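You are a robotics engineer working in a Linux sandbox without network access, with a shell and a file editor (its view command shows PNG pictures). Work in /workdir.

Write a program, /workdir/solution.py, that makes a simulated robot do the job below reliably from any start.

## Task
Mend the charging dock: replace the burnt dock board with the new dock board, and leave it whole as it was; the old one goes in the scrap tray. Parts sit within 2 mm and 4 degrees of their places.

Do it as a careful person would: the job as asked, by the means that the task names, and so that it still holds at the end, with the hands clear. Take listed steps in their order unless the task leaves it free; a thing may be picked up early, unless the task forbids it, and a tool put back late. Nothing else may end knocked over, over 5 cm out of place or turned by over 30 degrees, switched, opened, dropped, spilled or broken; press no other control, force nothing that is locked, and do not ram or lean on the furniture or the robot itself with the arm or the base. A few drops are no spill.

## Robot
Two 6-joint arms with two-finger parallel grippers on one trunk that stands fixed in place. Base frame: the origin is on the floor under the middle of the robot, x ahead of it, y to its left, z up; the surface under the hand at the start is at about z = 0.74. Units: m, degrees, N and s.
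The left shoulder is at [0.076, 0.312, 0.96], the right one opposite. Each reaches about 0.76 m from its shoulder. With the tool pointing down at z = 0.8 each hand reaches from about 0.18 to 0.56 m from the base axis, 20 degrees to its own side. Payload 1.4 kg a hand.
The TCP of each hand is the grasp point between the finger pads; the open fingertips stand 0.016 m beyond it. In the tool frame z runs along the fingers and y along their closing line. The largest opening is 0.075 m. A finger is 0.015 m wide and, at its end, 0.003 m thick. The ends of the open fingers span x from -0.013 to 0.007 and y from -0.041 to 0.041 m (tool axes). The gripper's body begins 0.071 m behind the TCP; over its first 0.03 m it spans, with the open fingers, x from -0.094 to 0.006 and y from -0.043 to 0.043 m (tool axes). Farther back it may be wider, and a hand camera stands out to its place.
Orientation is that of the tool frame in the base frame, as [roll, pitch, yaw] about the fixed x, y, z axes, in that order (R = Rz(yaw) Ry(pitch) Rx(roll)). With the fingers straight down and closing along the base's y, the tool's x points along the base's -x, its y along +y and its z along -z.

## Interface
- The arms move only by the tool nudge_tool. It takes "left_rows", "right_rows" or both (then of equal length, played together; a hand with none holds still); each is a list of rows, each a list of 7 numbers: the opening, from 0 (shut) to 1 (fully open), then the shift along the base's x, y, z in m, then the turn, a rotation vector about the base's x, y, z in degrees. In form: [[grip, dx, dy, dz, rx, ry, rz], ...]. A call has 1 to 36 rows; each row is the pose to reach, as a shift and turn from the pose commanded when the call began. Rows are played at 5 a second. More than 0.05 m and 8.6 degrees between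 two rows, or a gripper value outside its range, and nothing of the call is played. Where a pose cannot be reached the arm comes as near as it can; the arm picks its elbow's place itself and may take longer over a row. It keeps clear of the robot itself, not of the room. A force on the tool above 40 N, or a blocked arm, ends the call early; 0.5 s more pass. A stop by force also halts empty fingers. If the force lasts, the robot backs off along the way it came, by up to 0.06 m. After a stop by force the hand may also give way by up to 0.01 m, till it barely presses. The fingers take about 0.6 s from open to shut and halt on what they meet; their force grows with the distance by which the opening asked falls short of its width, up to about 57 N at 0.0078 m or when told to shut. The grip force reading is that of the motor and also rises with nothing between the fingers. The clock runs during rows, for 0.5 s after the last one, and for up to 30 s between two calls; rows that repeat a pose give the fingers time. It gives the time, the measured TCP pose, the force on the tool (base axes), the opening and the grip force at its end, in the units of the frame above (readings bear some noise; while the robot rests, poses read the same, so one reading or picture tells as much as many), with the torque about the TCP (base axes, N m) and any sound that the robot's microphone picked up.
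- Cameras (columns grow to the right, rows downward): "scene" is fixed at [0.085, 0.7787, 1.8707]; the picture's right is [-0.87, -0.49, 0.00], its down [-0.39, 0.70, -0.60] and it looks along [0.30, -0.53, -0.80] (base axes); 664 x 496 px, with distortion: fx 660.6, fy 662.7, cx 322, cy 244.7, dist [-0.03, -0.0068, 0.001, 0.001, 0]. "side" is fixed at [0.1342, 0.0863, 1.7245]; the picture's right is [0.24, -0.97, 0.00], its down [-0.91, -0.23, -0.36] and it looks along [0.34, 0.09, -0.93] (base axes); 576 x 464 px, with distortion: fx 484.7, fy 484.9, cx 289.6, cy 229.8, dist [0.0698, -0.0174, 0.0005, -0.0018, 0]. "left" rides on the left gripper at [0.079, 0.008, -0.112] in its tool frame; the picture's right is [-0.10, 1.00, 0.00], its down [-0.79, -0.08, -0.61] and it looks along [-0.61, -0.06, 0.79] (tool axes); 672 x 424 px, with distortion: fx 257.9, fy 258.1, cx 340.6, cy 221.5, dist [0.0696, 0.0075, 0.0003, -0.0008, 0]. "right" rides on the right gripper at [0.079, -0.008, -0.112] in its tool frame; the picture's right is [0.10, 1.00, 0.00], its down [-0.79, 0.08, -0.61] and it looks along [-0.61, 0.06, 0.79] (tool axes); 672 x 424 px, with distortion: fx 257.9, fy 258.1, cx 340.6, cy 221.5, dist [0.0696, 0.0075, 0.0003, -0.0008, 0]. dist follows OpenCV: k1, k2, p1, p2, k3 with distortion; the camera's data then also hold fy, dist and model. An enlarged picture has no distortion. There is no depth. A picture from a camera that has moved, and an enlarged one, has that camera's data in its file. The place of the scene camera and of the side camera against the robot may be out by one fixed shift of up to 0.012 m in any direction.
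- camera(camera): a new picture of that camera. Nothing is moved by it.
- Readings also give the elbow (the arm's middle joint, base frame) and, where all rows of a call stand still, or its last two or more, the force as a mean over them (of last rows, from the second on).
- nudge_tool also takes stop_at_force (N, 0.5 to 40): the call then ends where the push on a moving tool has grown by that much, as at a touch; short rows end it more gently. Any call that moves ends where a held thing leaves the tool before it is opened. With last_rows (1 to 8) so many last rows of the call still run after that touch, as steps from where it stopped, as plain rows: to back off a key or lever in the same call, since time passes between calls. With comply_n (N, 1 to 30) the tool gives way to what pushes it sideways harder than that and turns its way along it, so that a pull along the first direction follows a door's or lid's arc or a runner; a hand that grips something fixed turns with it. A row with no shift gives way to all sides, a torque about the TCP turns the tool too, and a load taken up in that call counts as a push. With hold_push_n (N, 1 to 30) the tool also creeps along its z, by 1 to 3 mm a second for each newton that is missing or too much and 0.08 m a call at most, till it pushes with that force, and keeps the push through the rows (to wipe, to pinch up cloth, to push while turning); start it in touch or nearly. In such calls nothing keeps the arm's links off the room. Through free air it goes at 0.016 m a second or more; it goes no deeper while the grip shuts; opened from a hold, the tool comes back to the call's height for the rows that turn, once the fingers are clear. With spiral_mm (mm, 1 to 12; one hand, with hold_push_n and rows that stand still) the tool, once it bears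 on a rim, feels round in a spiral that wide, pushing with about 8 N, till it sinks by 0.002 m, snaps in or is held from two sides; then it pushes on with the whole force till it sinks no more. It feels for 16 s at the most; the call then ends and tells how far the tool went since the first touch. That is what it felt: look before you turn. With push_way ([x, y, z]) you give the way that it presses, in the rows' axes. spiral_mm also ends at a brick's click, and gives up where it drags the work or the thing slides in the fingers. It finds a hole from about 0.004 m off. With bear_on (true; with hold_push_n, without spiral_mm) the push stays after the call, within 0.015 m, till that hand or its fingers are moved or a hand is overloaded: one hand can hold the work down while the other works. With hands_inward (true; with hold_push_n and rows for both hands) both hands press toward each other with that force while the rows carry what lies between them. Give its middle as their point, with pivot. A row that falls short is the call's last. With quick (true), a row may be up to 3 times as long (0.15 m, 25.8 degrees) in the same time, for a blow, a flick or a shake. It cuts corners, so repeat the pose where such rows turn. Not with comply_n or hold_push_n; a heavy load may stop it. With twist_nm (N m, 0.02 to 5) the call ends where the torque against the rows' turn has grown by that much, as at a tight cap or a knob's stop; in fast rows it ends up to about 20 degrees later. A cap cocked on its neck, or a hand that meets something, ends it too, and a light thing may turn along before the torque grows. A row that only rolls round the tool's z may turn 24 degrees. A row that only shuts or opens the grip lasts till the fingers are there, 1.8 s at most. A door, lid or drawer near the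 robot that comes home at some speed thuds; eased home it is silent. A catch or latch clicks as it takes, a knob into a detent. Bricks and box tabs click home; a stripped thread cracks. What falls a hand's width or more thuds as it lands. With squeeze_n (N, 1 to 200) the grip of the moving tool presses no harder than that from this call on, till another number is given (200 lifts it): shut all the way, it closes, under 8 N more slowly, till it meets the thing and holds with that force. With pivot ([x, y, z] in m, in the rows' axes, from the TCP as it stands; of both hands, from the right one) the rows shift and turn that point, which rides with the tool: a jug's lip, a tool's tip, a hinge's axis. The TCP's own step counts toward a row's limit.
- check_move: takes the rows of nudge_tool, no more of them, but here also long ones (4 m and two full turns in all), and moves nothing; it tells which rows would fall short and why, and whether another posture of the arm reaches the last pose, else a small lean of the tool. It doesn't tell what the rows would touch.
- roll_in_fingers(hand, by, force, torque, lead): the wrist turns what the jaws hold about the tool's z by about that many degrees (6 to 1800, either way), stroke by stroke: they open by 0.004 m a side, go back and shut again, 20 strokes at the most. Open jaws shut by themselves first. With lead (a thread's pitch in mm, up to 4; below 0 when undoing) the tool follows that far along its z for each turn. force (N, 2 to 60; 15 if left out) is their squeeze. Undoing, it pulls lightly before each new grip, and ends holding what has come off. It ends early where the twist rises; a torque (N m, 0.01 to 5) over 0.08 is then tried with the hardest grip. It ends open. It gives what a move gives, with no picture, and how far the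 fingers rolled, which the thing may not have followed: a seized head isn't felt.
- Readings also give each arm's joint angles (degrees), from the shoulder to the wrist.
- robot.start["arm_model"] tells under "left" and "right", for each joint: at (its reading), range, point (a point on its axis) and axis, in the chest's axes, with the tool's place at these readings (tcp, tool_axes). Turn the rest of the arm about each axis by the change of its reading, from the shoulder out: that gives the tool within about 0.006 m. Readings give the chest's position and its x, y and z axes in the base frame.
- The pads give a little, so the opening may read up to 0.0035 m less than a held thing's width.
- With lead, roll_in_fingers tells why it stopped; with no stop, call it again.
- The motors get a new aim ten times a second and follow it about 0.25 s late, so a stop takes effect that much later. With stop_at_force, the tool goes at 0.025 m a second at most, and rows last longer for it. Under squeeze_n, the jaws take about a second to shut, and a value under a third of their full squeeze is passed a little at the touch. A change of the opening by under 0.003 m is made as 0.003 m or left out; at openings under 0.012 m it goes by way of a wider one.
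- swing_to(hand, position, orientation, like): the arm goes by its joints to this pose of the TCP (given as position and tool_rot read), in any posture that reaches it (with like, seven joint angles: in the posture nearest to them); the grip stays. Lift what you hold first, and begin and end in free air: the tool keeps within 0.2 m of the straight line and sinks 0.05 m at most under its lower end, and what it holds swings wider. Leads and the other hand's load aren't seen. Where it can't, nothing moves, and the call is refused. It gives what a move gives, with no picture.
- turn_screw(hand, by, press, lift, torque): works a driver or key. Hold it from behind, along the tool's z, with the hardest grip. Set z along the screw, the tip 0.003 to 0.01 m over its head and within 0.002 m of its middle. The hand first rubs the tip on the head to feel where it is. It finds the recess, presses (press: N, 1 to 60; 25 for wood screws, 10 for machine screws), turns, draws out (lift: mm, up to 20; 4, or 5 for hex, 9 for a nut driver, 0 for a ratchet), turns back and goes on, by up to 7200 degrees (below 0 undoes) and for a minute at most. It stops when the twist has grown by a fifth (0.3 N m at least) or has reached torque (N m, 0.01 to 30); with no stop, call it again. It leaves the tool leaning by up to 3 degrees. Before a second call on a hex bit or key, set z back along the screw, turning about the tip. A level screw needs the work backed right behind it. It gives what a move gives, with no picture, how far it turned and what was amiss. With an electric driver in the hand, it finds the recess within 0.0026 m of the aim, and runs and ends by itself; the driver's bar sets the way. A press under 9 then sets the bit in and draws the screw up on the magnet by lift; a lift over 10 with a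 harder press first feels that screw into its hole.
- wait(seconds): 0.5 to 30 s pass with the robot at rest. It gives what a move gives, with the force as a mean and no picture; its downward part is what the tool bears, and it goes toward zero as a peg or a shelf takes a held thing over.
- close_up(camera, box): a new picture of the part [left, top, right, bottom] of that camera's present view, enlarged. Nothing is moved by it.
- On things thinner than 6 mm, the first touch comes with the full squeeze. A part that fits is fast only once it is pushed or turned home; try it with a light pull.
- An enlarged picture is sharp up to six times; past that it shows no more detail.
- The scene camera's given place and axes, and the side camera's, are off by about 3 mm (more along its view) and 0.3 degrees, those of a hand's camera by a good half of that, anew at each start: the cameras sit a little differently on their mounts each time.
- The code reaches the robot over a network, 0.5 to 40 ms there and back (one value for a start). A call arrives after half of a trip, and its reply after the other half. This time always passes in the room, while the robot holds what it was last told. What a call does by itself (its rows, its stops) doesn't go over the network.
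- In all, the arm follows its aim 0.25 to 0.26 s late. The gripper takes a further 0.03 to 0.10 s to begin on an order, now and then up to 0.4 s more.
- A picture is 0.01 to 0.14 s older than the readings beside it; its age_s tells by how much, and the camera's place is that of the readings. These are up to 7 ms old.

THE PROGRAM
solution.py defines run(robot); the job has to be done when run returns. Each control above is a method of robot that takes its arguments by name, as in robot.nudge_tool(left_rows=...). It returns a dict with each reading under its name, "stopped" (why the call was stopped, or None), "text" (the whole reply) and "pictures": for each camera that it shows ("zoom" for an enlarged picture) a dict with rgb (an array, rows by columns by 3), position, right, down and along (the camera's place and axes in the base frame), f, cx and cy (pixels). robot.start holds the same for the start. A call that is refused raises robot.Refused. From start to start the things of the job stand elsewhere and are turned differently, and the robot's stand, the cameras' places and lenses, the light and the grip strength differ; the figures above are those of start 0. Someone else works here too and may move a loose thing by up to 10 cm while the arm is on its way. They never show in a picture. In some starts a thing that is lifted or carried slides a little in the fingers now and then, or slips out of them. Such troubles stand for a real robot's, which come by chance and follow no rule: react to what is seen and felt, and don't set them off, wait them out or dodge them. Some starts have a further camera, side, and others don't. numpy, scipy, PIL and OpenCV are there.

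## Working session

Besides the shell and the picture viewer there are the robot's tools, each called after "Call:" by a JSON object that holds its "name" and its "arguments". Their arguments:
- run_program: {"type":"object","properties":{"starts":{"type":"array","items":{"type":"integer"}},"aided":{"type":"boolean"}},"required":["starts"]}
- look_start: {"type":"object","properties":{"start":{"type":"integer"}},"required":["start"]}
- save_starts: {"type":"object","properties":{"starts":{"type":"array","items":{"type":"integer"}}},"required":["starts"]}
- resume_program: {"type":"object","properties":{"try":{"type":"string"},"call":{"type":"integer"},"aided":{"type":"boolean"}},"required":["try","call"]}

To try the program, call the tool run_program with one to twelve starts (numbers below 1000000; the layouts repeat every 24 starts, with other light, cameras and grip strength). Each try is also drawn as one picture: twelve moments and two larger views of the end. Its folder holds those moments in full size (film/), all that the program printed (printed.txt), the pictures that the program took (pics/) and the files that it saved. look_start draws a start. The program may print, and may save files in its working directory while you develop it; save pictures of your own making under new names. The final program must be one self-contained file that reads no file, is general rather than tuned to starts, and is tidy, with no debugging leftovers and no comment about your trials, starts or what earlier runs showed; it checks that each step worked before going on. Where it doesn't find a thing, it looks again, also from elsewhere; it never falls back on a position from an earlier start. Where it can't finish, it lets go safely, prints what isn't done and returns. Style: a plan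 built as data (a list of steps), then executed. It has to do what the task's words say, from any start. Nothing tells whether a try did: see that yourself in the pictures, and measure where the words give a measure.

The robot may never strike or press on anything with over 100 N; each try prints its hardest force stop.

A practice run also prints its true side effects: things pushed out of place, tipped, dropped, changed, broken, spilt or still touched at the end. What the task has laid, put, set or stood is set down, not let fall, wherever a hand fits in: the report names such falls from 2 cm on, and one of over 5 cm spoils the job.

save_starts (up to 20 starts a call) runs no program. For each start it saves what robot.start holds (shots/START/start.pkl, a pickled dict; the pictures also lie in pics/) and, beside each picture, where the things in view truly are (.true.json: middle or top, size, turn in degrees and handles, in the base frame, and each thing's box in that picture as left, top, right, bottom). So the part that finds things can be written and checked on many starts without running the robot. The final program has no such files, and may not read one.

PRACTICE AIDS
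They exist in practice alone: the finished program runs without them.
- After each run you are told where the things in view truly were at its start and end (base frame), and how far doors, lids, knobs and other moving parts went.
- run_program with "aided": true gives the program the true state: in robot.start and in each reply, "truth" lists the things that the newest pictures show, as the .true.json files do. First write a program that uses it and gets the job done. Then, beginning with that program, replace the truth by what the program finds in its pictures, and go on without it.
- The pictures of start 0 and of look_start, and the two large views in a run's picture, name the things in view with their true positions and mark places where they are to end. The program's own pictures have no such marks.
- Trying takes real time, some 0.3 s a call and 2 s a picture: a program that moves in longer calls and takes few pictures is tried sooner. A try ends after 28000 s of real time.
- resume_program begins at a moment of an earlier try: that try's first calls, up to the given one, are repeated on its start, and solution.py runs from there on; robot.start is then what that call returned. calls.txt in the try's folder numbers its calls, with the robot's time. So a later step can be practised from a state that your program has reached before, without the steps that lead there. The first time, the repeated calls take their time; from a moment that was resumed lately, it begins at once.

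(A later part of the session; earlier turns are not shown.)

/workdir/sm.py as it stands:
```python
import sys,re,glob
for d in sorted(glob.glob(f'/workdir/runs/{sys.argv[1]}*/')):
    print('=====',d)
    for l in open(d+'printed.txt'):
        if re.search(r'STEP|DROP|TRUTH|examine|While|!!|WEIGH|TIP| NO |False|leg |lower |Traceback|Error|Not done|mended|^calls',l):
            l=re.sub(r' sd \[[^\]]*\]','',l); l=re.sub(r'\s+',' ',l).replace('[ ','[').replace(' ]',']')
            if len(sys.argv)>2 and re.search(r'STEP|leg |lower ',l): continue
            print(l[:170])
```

Call:
{"name": "run_program", "arguments": {"starts": [42,43,45], "aided": true}}

```text
start 42: the program ran to its end; ended at 826 s after 631 calls; force stops 0; side effects: none; picture: runs/030_start42/film.png
truly, at the start (base frame, m): dock base middle [0.478, 0.03, 0.75], turned -64.0 degrees; new dock board middle [0.632, 0.266, 0.754], turned 105.0 degrees; dock cover middle [0.478, 0.03, 0.781], turned -64.0 degrees; burnt dock board middle [0.478, 0.03, 0.759], turned -64.0 degrees; dock scrap top [0.575, -0.17, 0.744], turned -93.0 degrees; rubber stamp middle [0.375, 0.1, 0.779], turned -86.0 degrees; board rest middle [0.555, 0.32, 0.747], turned -86.0 degrees; scrap tray middle [0.575, -0.17, 0.754], turned -93.0 degrees
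truly, at the end (base frame, m): dock base middle [0.475, 0.023, 0.75], turned -65.0 degrees; new dock board middle [0.474, 0.023, 0.759], turned -65.0 degrees; steel weight middle [0.474, 0.023, 0.755], turned -65.0 degrees; dock cover middle [0.475, 0.023, 0.781], turned -65.0 degrees; burnt dock board middle [0.575, -0.168, 0.758], turned -33.0 degrees; dock scrap top [0.575, -0.17, 0.744], turned -93.0 degrees; rubber stamp middle [0.375, 0.1, 0.779], turned -86.0 degrees; board rest middle [0.555, 0.32, 0.747], turned -86.0 degrees; scrap tray middle [0.575, -0.17, 0.754], turned -93.0 degrees
1087
  fingers c581 left (0.075,) -> 75.0 0.0N
  travel c582 left (380,-38,121.1 y-133.4 t171.8) err [-0.3 -0.4  0.1]
  see#204 c583 left base ok q0.69 s1.00 c0.91 inn [0.5 1.3 0.5 0.4 0.  0.1] sd [3.8 2.5 1.7 0.5 0.6 0.5] (374,-44,0.0 y-43.4 t0.0) err [2.9 1.  0.2] 0.6 tt0 
  settle c585 left (380,-38,100.9 y-133.4 t err [ 0.1 -0.4 -0.1] 0.2 F[0.4, -2.2, 0.1]
  see#205 c586 left base ok q0.72 s1.00 c0.90 inn [-0.  -0.5  0.2 -0.1  0.   0. ] sd [2.2 1.6 1.2 0.3 0.4 0.4] (374,-44,0.0 y-43.4 t0.0) err [2.9 0.9 0.2] 0.6 tt0 
  settle c587 left (381,-37,81.2 y-133.4 t err [0.5 0.1 0.1] 0.1 F[1.0, -0.2, 0.4]
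  see#206 c588 left base ok q0.72 s1.00 c0.90 inn [-0.2  1.  -0.6  0.   0.1  0.1] sd [1.9 1.4 1.  0.3 0.4 0.3] (374,-44,0.0 y-43.4 t0.0) err [2.9 1.  0.2] 0.6 tt0 
  settle c589 left (381,-38,63.6 y-133.4 t err [ 1.3 -0.2  0.6] 0.2 F[1.7, -1.2, 0.1]
  see#207 c590 left base ok q0.73 s0.97 c0.87 inn [0.1 0.  0.2 0.1 0.  0.1] sd [1.7 1.2 0.9 0.3 0.3 0.3] (374,-44,0.0 y-43.4 t0.0) err [2.9 0.9 0.2] 0.6 tt0 
  fingers c591 left (0.0, 200) -> 55.1 57.2N
  settle c593 left (381,-37,72.2 y-133.3 t err [1.  0.2 1.4] 0.2 F[-0.1, -1.0, -2.9]
  settle c595 left (380,-38,83.4 y-133.4 t err [ 0.2 -0.2  0.6] 0.2 F[-0.3, 0.5, -4.1]
  settle c596 left (380,-37,97.5 y-133.6 t err [ 0.1  1.  -1.4] 0.3 F[0.0, -1.7, -3.2]
  see#208 c597 left base ok q0.73 s0.94 c0.84 inn [-0.1 -1.   0.1 -0.1  0.1 -0. ] sd [2.  1.9 1.8 2.2 2.2 2.2] (373,-44,36.7 y-43.5 t0.2) err [3.3 1.3 0.9] 0.5 tt0 
  leg base left tilt 8 w56 goal True (477,26,0.0 y-64.9 t0.0) t1110
  travel c598 left (487,31,90.2 y-155.0 t171.8) err [1.6 0.3 4.4]
  see#209 c599 left base ok q0.73 s0.94 c0.85 inn [-0. -0.  0.  0. -0.  0.] sd [2.  2.  2.  2.5 2.5 2.5] (479,26,29.4 y-64.9 t0.3) err [2.6 3.3 0.6] 0.1 tt0 
  settle c600 left (485,30,66.7 y-155.0 t err [-0.5  0.1  0. ] 0.2 F[-0.1, -1.0, -3.2]
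  lower c601 base [ 0.7 -0.4 -0.7 -0.1 -0.1 -0. ] F[-0.1, -0.2, -0.5]
  bear c602 left 0 F[0.7, -0.2, 1.0] [485.8  30.  799.8] w55.1
  fingers c603 left (0.075,) -> 75.0 0.1N
  settle c605 left (485,29,99.2 y-155.3 t err [-0.2 -0.3  1.4] 0.2 F[2.1, -0.9, -0.1]
  see#210 c606 left base ok q0.74 s1.00 c0.93 inn [ 0.5 -0.5 -0.3  0.2  0.2 -0.3] sd [3.  2.7 2.  1.  1.1 1.6] (477,24,-0.0 y-65.1 t0.0) err [1.8 1.1 0.1] -0.1 tt0 
STEP take the hands clear c606 t1129
  travel c607 left (251,326,230.2 y155.1 t179.7) err [ 0.6 -3.6  0.2]
The dock is mended, and the burnt board lies in the scrap tray.
calls 607 pics 210 time 1133 cpu 183

start 43: the program ran to its end; ended at 343 s after 191 calls; force stops 0; side effects: none; picture: runs/030_start43/film.png
truly, at the start (base frame, m): dock base middle [0.455, 0.043, 0.75], turned -80.0 degrees; new dock board middle [0.478, 0.274, 0.758], turned 68.0 degrees; dock cover middle [0.455, 0.043, 0.781], turned -80.0 degrees; burnt dock board middle [0.455, 0.043, 0.759], turned -80.0 degrees; dock scrap top [0.525, -0.27, 0.744], turned -93.0 degrees; rubber stamp middle [0.325, 0.0, 0.779], turned -86.0 degrees; board rest middle [0.44, 0.228, 0.747], turned -50.0 degrees; scrap tray middle [0.525, -0.27, 0.754], turned -93.0 degrees
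truly, at the end (base frame, m): dock base middle [0.455, 0.043, 0.75], turned -80.0 degrees; new dock board middle [0.478, 0.274, 0.758], turned 68.0 degrees; steel weight middle [0.455, 0.043, 0.755], turned -80.0 degrees; dock cover middle [0.523, 0.053, 0.763], turned -80.0 degrees; burnt dock board middle [0.456, 0.043, 0.759], turned -80.0 degrees; dock scrap top [0.525, -0.27, 0.744], turned -93.0 degrees; board rest middle [0.44, 0.228, 0.747], turned -50.0 degrees; scrap tray middle [0.525, -0.27, 0.754], turned -93.0 degrees; rubber stamp middle [0.325, 0.0, 0.779], turned -86.0 degrees
.4 t156.1) err [ 1.2  0.4 -0.6]
  examine #82 left cover n8 at (495,51,23.0 y-80.1 t105.0) t470 merit 1.12 q0.66 s1.00 c0.92 (482,39,31.6 y-81.2 t106.2)
  see#82 c150 left cover ok q0.66 s1.00 c0.92 inn [  9.3  -4.4 -16.8  -1.2   1.    0.4] sd [19.8 18.9 14.8 16.1 16.1 20. ] (487,41,31.1 y-80.9 t105.4) err [-6.4 -7.1 -0.1] -0.9 tt106 [   0.8   43.4   20.9 -105.4    0.5   -0.3]
  see#83 c151 left base ok q0.55 s1.00 c0.87 inn [-1.8  5.1 -0.3  1.1  0.4  0. ] sd [7.  7.7 4.3 1.3 1.2 1.2] (445,35,0.0 y-80.3 t0.0) err [-10.4  -8.    0.2] -0.3 tt0 
  travel c152 left (247,330,232.7 y153.6 t179.4) err [-1.3 -0.4  2.5]
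  find cover True in ['side', 'scene'] bar 0.9 t476
While trying to set the cover aside: no hand can get at the cover
  TRUTH side cover [523.  53. 763.] -80.0 106
  TRUTH scene cover [523.  53. 763.] -80.0 106
  examine #88 side cover n12 at (501,53,31.3 y-74.5 t106.0) t491 merit 0.94 q0.50 s1.00 c0.88 (496,51,11.3 y-79.8 t105.2)
  examine #89 scene cover n35 at (444,35,10.2 y-80.4 t0.0) t503 merit 1.01 q0.68 s0.70 c0.67 (490,43,23.4 y-80.2 t106.3)
  examine #90 side cover n28 at (444,35,10.2 y-80.4 t0.0) t515 merit 0.88 q0.55 s1.00 c0.66 (458,47,-11.1 y-79.6 t9.4)
  examine #91 scene cover n28 at (444,35,10.2 y-80.4 t0.0) t528 merit 0.66 q0.49 s0.16 c0.42 (449,26,8.4 y103.8 t6.3)
  see#91 c161 scene cover ok q0.68 s0.70 c0.67 inn [-4.1  6.7  5.6 -0.3 -0.5 -0.4] sd [ 9.8  9.9  6.9  8.   8.  10. ] (488,40,28.7 y-80.2 t106.3) err [-5.8 -8.4 -2.9] -0.2 tt106 [   2.6   43.8   18.5 -106.3   -0.3   -0. ]
  travel c162 left (509,56,121.0 y95.0 t156.1) err [-0.1 -0.3 -1.2]
  examine #92 left cover n8 at (490,44,22.4 y-80.2 t106.3) t536 merit 1.12 q0.66 s1.00 c0.92 (484,40,31.6 y-80.7 t106.4)
  see#92 c163 left cover ok q0.66 s1.00 c0.92 inn [-14.5  16.9  11.5  -0.    0.6   0.1] sd [19.6 18.9 14.4 16.1 16.1 20. ] (482,37,33.0 y-80.9 t106.6) err [-11.9 -11.5   1.2] -0.9 tt106 [   3.4   37.9   22.8 -106.6    0.    -0.9]
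  see#93 c164 left base ok q0.59 s0.96 c0.90 inn [ 2.  -1.6  2.3 -0.2 -0.2 -0.1] sd [7.1 7.7 4.2 1.3 1.2 1.2] (444,34,0.0 y-80.5 t0.0) err [-11.1  -9.1   0.2] -0.5 tt0 
  travel c165 left (251,329,231.8 y153.2 t179.4) err [ 4.  -1.2 -0.9]
  find cover True in ['side', 'scene'] bar 0.9 t541
Not done: set the cover aside; set the weight aside; put the burnt board in the scrap tray; seat the new board; seat the weight; seat the cover; press the cover home; put the dock back where it stood; take the hands clear.
calls 167 pics 95 time 544 cpu 191

start 45: the program ran to its end; ended at 753 s after 600 calls; force stops 0; side effects: none; picture: runs/030_start45/film.png
truly, at the start (base frame, m): dock base middle [0.493, -0.085, 0.75], turned -74.0 degrees; new dock board middle [0.488, 0.132, 0.754], turned 85.0 degrees; dock cover middle [0.493, -0.085, 0.781], turned -74.0 degrees; burnt dock board middle [0.493, -0.085, 0.759], turned -74.0 degrees; dock scrap top [0.575, -0.32, 0.744], turned -93.0 degrees; rubber stamp middle [0.375, -0.05, 0.779], turned -86.0 degrees; board rest middle [0.555, 0.17, 0.747], turned -86.0 degrees; scrap tray middle [0.575, -0.32, 0.754], turned -93.0 degrees
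truly, at the end (base frame, m): dock base middle [0.497, -0.086, 0.75], turned -75.0 degrees; new dock board middle [0.497, -0.085, 0.759], turned -75.0 degrees; dock cover middle [0.497, -0.086, 0.781], turned -75.0 degrees; burnt dock board middle [0.576, -0.319, 0.758], turned -168.0 degrees; dock scrap top [0.575, -0.32, 0.744], turned -93.0 degrees; rubber stamp middle [0.375, -0.05, 0.779], turned -86.0 degrees; scrap tray middle [0.575, -0.32, 0.754], turned -93.0 degrees; board rest middle [0.555, 0.17, 0.747], turned -86.0 degrees
72.1) err [-0.   1.   0.6]
  see#208 c555 right base ok q0.72 s1.00 c0.95 inn [-1.1 -0.  -0.1 -0.   0.1  0. ] sd [3.5 2.4 1.5 0.5 0.6 0.5] (483,-136,-0.0 y-162.8 t0.0) err [-1.7  2.6  0.1] -0.8 tt0 
  settle c556 right (486,-145,102.2 y107.0 t err [-0.3  0.1  1.1] 0.3 F[0.1, 0.3, 0.5]
  see#209 c557 right base ok q0.73 s1.00 c0.95 inn [ 0.6  0.7 -1.  -0.1 -0.1 -0.1] sd [2.2 1.5 1.1 0.3 0.4 0.4] (483,-136,-0.0 y-162.8 t0.0) err [-1.7  2.5  0.1] -0.8 tt0 
  settle c559 right (487,-145,79.9 y107.2 t err [ 0.7  0.5 -1.1] 0.2 F[-1.0, -0.7, -0.7]
  see#210 c560 right base ok q0.73 s1.00 c0.93 inn [ 0.3  0.5 -0.  -0.1 -0.  -0.1] sd [2.4 1.6 1.2 0.3 0.4 0.4] (483,-137,-0.0 y-162.8 t0.0) err [-1.7  2.5  0.1] -0.8 tt0 
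  settle c561 right (485,-144,63.5 y107.3 t err [-1.   0.7  0.4] 0.2 F[0.6, 0.0, 0.9]
  see#211 c562 right base ok q0.72 s0.97 c0.89 inn [ 0.2 -0.2  0.1 -0.  -0.  -0. ] sd [1.8 1.3 1.  0.3 0.4 0.3] (483,-137,-0.0 y-162.8 t0.0) err [-1.7  2.5  0.1] -0.8 tt0 
  fingers c563 right (0.0, 200) -> 54.9 55.3N
  settle c564 right (486,-144,72.9 y107.4 t err [-0.2  0.1  0.4] 0.1 F[-1.2, -0.8, -3.5]
  settle c565 right (486,-145,84.3 y107.4 t err [ 0.2 -0.1 -0.1] 0.1 F[-0.6, -0.5, -3.7]
  settle c566 right (486,-144,99.9 y107.4 t err [-0.   0.3 -0.6] 0.2 F[-0.3, -0.1, -3.7]
  see#212 c567 right base ok q0.70 s0.94 c0.77 inn [ 0.2  0.7  0.1 -0.  -0.1 -0.1] sd [1.9 1.8 1.8 2.2 2.2 2.2] (483,-137,37.5 y-162.8 t0.0) err [-1.6  2.2  1.7] -0.8 tt0 
  leg base right tilt 8 w56 goal True (494,-82,0.0 y-75.7 t0.0) t1013
  travel c568 right (500,-80,89.8 y-165.6 t171.9) err [-1.2  0.1  2.5]
  see#213 c569 right base ok q0.76 s0.94 c0.80 inn [-0.  -0.   0.  -0.1  0.   0. ] sd [2.  2.  2.  2.5 2.5 2.5] (493,-82,27.5 y-75.7 t0.4) err [-2.4  3.9  1.6] -0.7 tt0 
  settle c570 right (502,-80,68.9 y-165.2 t err [1.3 0.8 0.5] 0.5 F[0.1, -0.3, -3.7]
  lower c571 base [ 0.9  1.4  1.2  0.1 -0.2 -0. ] F[-4.5, -2.8, -0.4]
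  bear c572 right 0 F[0.8, 1.1, 0.9] [502.2 -81.  803.8] w54.9
  fingers c573 right (0.075,) -> 74.9 0.1N
  settle c574 right (501,-82,97.6 y-165.5 t err [-0.5 -1.3 -1.9] 0.4 F[-0.5, -0.5, -0.1]
  see#214 c575 right base ok q0.75 s1.00 c0.91 inn [-0.8  0.3  0.   0.   0.3  0.1] sd [2.3 2.9 1.9 1.1 0.9 1.6] (495,-84,0.0 y-75.6 t0.0) err [-2.1  2.2  0.2] -0.6 tt0 
STEP take the hands clear c575 t1033
  travel c576 right (251,-330,231.7 y-155.0 t179.5) err [0.7 0.5 1.7]
The dock is mended, and the burnt board lies in the scrap tray.
calls 576 pics 214 time 1037 cpu 178
```

```bash
cd /workdir && python3 sm.py 030 x | cut -c1-190 | head -120
```

```text
===== /workdir/runs/030_start42/
 examine #3 side leaflet n1 at (824,92,-0.0 y-81.3 t0.0) t3 merit 1.14 q0.70 s0.93 c0.87 (833,94,2.7 y-81.8 t1.1) 
 examine #4 side tray n1 at (569,-169,-0.1 y87.2 t0.0) t4 merit 1.36 q0.90 s1.00 c0.92 (571,-169,-7.6 y86.9 t0.3) 
 examine #5 scene rest n1 at (556,325,-0.0 y93.8 t0.0) t6 merit 1.21 q0.73 s1.00 c0.94 (552,323,-12.4 y94.0 t0.1) 
 examine #6 scene stamp n2 at (371,101,0.0 y-92.2 t0.0) t7 merit 0.99 q0.59 s1.00 c0.79 (375,104,0.2 y-85.7 t0.2) 
 examine #7 scene base n2 at (475,32,0.1 y-65.7 t0.1) t11 merit 1.23 q0.76 s1.00 c0.93 (475,33,-1.5 y-64.2 t0.4) 
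 examine #8 scene new board n8 at (631,269,3.0 y105.3 t0.0) t15 merit 1.14 q0.70 s1.00 c0.88 (630,267,-4.1 y105.3 t0.2) 
 examine #17 left base n2 at (476,33,0.0 y-64.2 t0.1) t37 merit 1.16 q0.71 s0.93 c0.90 (480,27,2.2 y-65.4 t1.3) 
 examine #18 left new board n8 at (631,269,-8.1 y105.2 t0.2) t47 merit 1.10 q0.66 s1.00 c0.88 (631,263,-1.9 y104.7 t0.9) 
 !! 103 nudge_tool None ['heard: pop'] 
DROP 1 cover over row 2 high 26 
While trying to set the cover aside: a move was stopped (injected drop) 
 TRUTH side cover [419. 23. 763.] -41.0 106 
 TRUTH scene cover [419. 23. 763.] -41.0 106 
 examine #47 side cover n10 at (395,2,31.3 y-41.7 t106.0) t261 merit 1.09 q0.65 s1.00 c0.89 (396,2,23.5 y-41.4 t106.4) 
 examine #48 left cover n8 at (396,3,19.9 y-41.4 t106.4) t268 merit 1.09 q0.63 s1.00 c0.92 (404,4,30.6 y-40.9 t105.8) 
 TRUTH side cover [539. 114. 771.] 179.0 0 
 TRUTH scene cover [539. 114. 771.] 179.0 0 
 examine #60 scene cover n6 at (537,116,0.0 y179.1 t0.0) t339 merit 1.20 q0.73 s1.00 c0.94 (538,117,-0.4 y179.0 t0.1) 
 examine #61 left cover n8 at (535,113,-6.9 y179.0 t0.1) t345 merit 1.23 q0.75 s1.00 c0.96 (543,116,-1.4 y179.9 t0.5) 
DROP 2 burnt board over row 1 high 23 
While trying to put the burnt board in the scrap tray: a move was stopped (injected drop) 
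 TRUTH side burnt board [371. -45. 759.] -44.0 0 
 TRUTH scene burnt board [371. -45. 759.] -44.0 0 
 examine #88 scene burnt board n62 at (376,-42,4.4 y-43.4 t0.0) t502 merit 1.05 q0.66 s0.74 c0.79 (370,-41,5.8 y-43.7 t0.1) 
 examine #89 right burnt board n8 at (373,-46,4.6 y-43.5 t0.1) t517 merit 0.90 q0.56 s0.92 c0.67 (375,-45,5.1 y-42.7 t0.4) 
DROP 3 new board away row 1 high 40 
While trying to seat the new board: a move was stopped (injected drop) 
 TRUTH side new board [634. 265. 754.] 105.0 0 
 TRUTH scene new board [634. 265. 754.] 105.0 0 
 examine #110 scene new board n24 at (635,265,3.0 y104.4 t0.0) t620 merit 1.19 q0.77 s1.00 c0.82 (635,267,2.8 y105.4 t179.2) 
 examine #111 left new board n8 at (636,264,-0.0 y105.3 t179.2) t629 merit 0.96 q0.64 s1.00 c0.71 (636,270,1.7 y-74.1 t179.4) 
While trying to seat the new board: no hand can get at the new board 
 TRUTH side new board [634. 265. 754.] 105.0 0 
 TRUTH scene new board [634. 265. 754.] 105.0 0 
 examine #116 scene new board n24 at (636,264,3.0 y104.8 t0.0) t649 merit 1.10 q0.70 s1.00 c0.88 (635,264,-2.0 y105.2 t0.2) 
 examine #117 left new board n8 at (634,262,-6.7 y105.3 t0.2) t658 merit 1.09 q0.65 s1.00 c0.88 (661,269,27.5 y105.9 t5.3) 
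DROP 4 weight over row 2 high 37 
While trying to seat the weight: a move was stopped (injected drop) 
 TRUTH side weight [420. -72. 758.] -51.0 17 
 TRUTH scene weight [420. -72. 758.] -51.0 17 
 examine #152 side weight n28 at (376,-43,11.4 y-43.5 t0.0) t833 merit 1.27 q0.84 s0.75 c0.87 (422,-69,6.8 y-51.1 t17.6) 
 examine #153 right weight n8 at (424,-68,-6.6 y-51.1 t17.4) t843 merit 1.20 q0.78 s0.96 c0.84 (426,-70,15.0 y-50.4 t16.9) 
DROP 5 cover over row 2 high 35 
While trying to seat the cover: a move was stopped (injected drop) 
 see#187 c528 left base NO q0.36 s0.12 c0.43 inn [0.2 1. 0. 0.1 -0. -0.1] (375,-43,0.0 y-43.7 t0.0) err [4. 2.6 0.2] 0.3 tt0 
 see#188 c531 left base NO q0.37 s0.12 c0.43 inn [0.1 0.1 -0.5 -0. 0. -0.1] (375,-43,0.0 y-43.7 t0.0) err [4. 2.6 0.2] 0.3 tt0 
 see#194 c552 left base NO q0.00 s0.00 c0.38 inn [0. 0. 0. 0. -0. 0.] (375,-44,0.0 y-43.7 t0.0) err [3.7 2.4 0.2] 0.3 tt0 
 !! 572 nudge_tool None ['heard: snap'] 
The dock is mended, and the burnt board lies in the scrap tray. 
calls 607 pics 210 time 1133 cpu 183 
===== /workdir/runs/030_start43/
 examine #3 side leaflet n1 at (740,32,-0.0 y-89.8 t0.0) t3 merit 1.02 q0.54 s1.00 c0.94 (733,35,-7.4 y-89.5 t1.2) 
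 examine #4 side tray n2 at (529,-269,-0.0 y-93.0 t0.0) t4 merit 1.33 q0.85 s1.00 c0.97 (528,-269,6.7 y-93.0 t0.3) 
 examine #5 side rest n1 at (444,225,-0.0 y130.9 t0.0) t6 merit 0.94 q0.65 s0.63 c0.58 (444,229,-15.8 y130.2 t0.2) 
 examine #6 scene stamp n1 at (323,-6,-0.0 y-85.8 t0.0) t7 merit 0.87 q0.56 s0.84 c0.61 (323,-7,0.1 y-85.7 t0.1) 
 examine #7 side base n2 at (458,42,0.0 y100.6 t0.0) t11 merit 1.23 q0.76 s1.00 c0.95 (459,41,-3.4 y-79.7 t2.0) 
 examine #8 side new board n8 at (479,277,3.0 y68.6 t0.0) t16 merit 1.13 q0.67 s0.79 c0.91 (479,277,-6.5 y67.6 t6.0) 
 examine #17 left base n2 at (457,44,0.0 y-79.7 t0.2) t37 merit 1.24 q0.77 s1.00 c0.94 (452,34,2.8 y-79.0 t2.2) 
 examine #18 left new board n8 at (479,275,-6.0 y67.5 t6.0) t45 merit 0.96 q0.58 s0.87 c0.76 (471,279,2.6 y68.5 t6.1) 
 !! 73 nudge_tool None ['heard: pop'] 
DROP 1 cover over row 1 high 31 
While trying to set the cover aside: a move was stopped (injected drop) 
 TRUTH side cover [523. 53. 763.] -80.0 106 
 TRUTH scene cover [523. 53. 763.] -80.0 106 
 examine #38 side cover n13 at (495,50,31.3 y-80.8 t106.0) t204 merit 0.92 q0.48 s1.00 c0.89 (495,50,28.5 y-80.1 t105.0) 
 examine #39 scene cover n33 at (445,37,10.2 y-80.3 t0.0) t213 merit 0.94 q0.68 s0.70 c0.53 (495,47,16.8 y-80.2 t106.3) 
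 examine #40 side cover n27 at (445,37,10.2 y-80.3 t0.0) t226 merit 0.81 q0.56 s1.00 c0.49 (458,46,-11.7 y-79.8 t4.5) 
 examine #41 scene cover n2 at (511,71,0.0 y-79.8 t0.0) t232 
 examine #42 left cover n8 at (492,45,20.3 y-80.2 t106.3) t238 merit 1.11 q0.65 s1.00 c0.91 (485,40,30.5 y-80.8 t106.1) 
While trying to set the cover aside: no hand can get at the cover 
 TRUTH side cover [523. 53. 763.] -80.0 106 
 TRUTH scene cover [523. 53. 763.] -80.0 106 
 examine #48 side cover n12 at (495,50,31.4 y-80.2 t106.0) t255 merit 0.94 q0.49 s1.00 c0.90 (495,50,30.8 y-80.1 t105.0) 
 examine #49 scene cover n35 at (445,36,10.2 y-80.4 t0.0) t267 merit 1.01 q0.69 s0.70 c0.64 (493,46,19.2 y-80.2 t106.3) 
 examine #50 side cover n28 at (445,36,10.2 y-80.4 t0.0) t280 merit 0.79 q0.55 s0.82 c0.55 (452,42,13.6 y100.3 t16.9) 
 examine #51 scene cover n28 at (445,36,10.2 y-80.4 t0.0) t291 
 examine #52 left cover n8 at (491,44,21.3 y-80.2 t106.3) t300 merit 1.12 q0.67 s1.00 c0.91 (485,41,32.0 y-80.8 t106.3) 
While trying to set the cover aside: no hand can get at the cover 
 TRUTH side cover [523. 53. 763.] -80.0 106 
 TRUTH scene cover [523. 53. 763.] -80.0 106 
 examine #58 side cover n14 at (495,50,31.3 y-80.7 t106.0) t319 merit 0.93 q0.48 s1.00 c0.89 (496,51,11.2 y-79.8 t105.2) 
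 examine #59 scene cover n35 at (444,35,10.2 y-80.6 t0.0) t330 merit 1.02 q0.68 s0.70 c0.67 (491,45,20.9 y-80.2 t106.3) 
 examine #60 scene cover n27 at (444,35,10.2 y-80.6 t0.0) t340 
 examine #61 scene cover n2 at (509,69,-0.0 y-79.2 t0.0) t344 
 examine #62 left cover n8 at (491,44,21.6 y-80.2 t106.3) t349 merit 1.11 q0.65 s1.00 c0.91 (482,40,31.9 y-81.1 t106.4) 
While trying to set the cover aside: no hand can get at the cover 
 TRUTH side cover [523. 53. 763.] -80.0 106 
 TRUTH scene cover [523. 53. 763.] -80.0 106 
 examine #68 side cover n13 at (495,50,31.2 y-80.9 t105.9) t367 merit 0.94 q0.49 s1.00 c0.90 (495,50,29.2 y-80.1 t105.0) 
 examine #69 scene cover n33 at (444,34,10.2 y-80.6 t0.0) t376 merit 1.02 q0.68 s0.70 c0.68 (491,44,22.3 y-80.2 t106.3) 
 examine #70 side cover n27 at (444,34,10.2 y-80.6 t0.0) t388 merit 0.78 q0.55 s0.82 c0.54 (452,42,13.4 y100.3 t16.9) 
 examine #71 scene cover n28 at (444,34,10.2 y-80.6 t0.0) t398 merit 0.74 q0.57 s0.15 c0.41 (449,24,8.2 y104.2 t6.2) 
 examine #72 left cover n8 at (490,44,22.1 y-80.2 t106.3) t407 merit 1.12 q0.66 s0.99 c0.92 (483,39,32.0 y-81.2 t106.2) 
While trying to set the cover aside: no hand can get at the cover 
 TRUTH side cover [523. 53. 763.] -80.0 106 
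 TRUTH scene cover [523. 53. 763.] -80.0 106 
 examine #78 side cover n12 at (495,50,31.4 y-80.2 t106.0) t425 merit 0.93 q0.48 s1.00 c0.90 (495,50,29.2 y-80.1 t105.0) 
 examine #79 scene cover n35 at (444,34,10.2 y-80.6 t0.0) t436 merit 0.91 q0.62 s0.71 c0.58 (487,36,33.1 y-80.8 t103.3) 
 examine #80 side cover n28 at (444,34,10.2 y-80.6 t0.0) t449 merit 0.86 q0.55 s1.00 c0.61 (458,46,-11.0 y-79.8 t4.6) 
 examine #81 scene cover n28 at (444,34,10.2 y-80.6 t0.0) t461 merit 0.76 q0.60 s0.16 c0.41 (449,23,9.3 y103.3 t5.9) 
 examine #82 left cover n8 at (495,51,23.0 y-80.1 t105.0) t470 merit 1.12 q0.66 s1.00 c0.92 (482,39,31.6 y-81.2 t106.2) 
While trying to set the cover aside: no hand can get at the cover 
 TRUTH side cover [523. 53. 763.] -80.0 106 
 TRUTH scene cover [523. 53. 763.] -80.0 106 
 examine #88 side cover n12 at (501,53,31.3 y-74.5 t106.0) t491 merit 0.94 q0.50 s1.00 c0.88 (496,51,11.3 y-79.8 t105.2) 
 examine #89 scene cover n35 at (444,35,10.2 y-80.4 t0.0) t503 merit 1.01 q0.68 s0.70 c0.67 (490,43,23.4 y-80.2 t106.3) 
 examine #90 side cover n28 at (444,35,10.2 y-80.4 t0.0) t515 merit 0.88 q0.55 s1.00 c0.66 (458,47,-11.1 y-79.6 t9.4) 
 examine #91 scene cover n28 at (444,35,10.2 y-80.4 t0.0) t528 merit 0.66 q0.49 s0.16 c0.42 (449,26,8.4 y103.8 t6.3) 
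 examine #92 left cover n8 at (490,44,22.4 y-80.2 t106.3) t536 merit 1.12 q0.66 s1.00 c0.92 (484,40,31.6 y-80.7 t106.4) 
Not done: set the cover aside; set the weight aside; put the burnt board in the scrap tray; seat the new board; seat the weight; seat the cover; press the cover home; put
calls 167 pics 95 time 544 cpu 191 
===== /workdir/runs/030_start45/
 examine #3 side leaflet n1 at (830,-45,0.1 y-94.9 t0.0) t3 merit 1.23 q0.84 s0.61 c0.78 (833,-47,-7.6 y-95.2 t1.1) 
 examine #4 side tray n2 at (577,-312,0.0 y87.1 t0.0) t4 merit 1.33 q0.85 s1.00 c0.95 (576,-309,5.8 y-93.0 t0.2) 
 examine #5 side rest n2 at (558,175,-0.0 y-86.4 t0.0) t6 merit 1.28 q0.79 s1.00 c0.98 (560,179,-15.1 y-86.0 t0.4) 
 examine #6 scene stamp n2 at (374,-44,0.1 y-90.8 t0.1) t8 merit 1.12 q0.68 s1.00 c0.89 (375,-51,-11.5 y-86.0 t0.3) 
 examine #7 side base n2 at (497,-77,-0.0 y105.7 t0.0) t12 merit 1.18 q0.71 s1.00 c0.95 (497,-77,-8.1 y-73.7 t1.9) 
 examine #8 scene new board n8 at (488,136,3.0 y83.8 t0.0) t17 merit 1.14 q0.69 s1.00 c0.90 (488,137,-0.9 y84.4 t0.1) 
 examine #17 right base n2 at (493,-78,-0.0 y-73.7 t0.3) t39 merit 1.02 q0.63 s0.79 c0.79 (487,-85,1.2 y-77.1 t1.4) 
```

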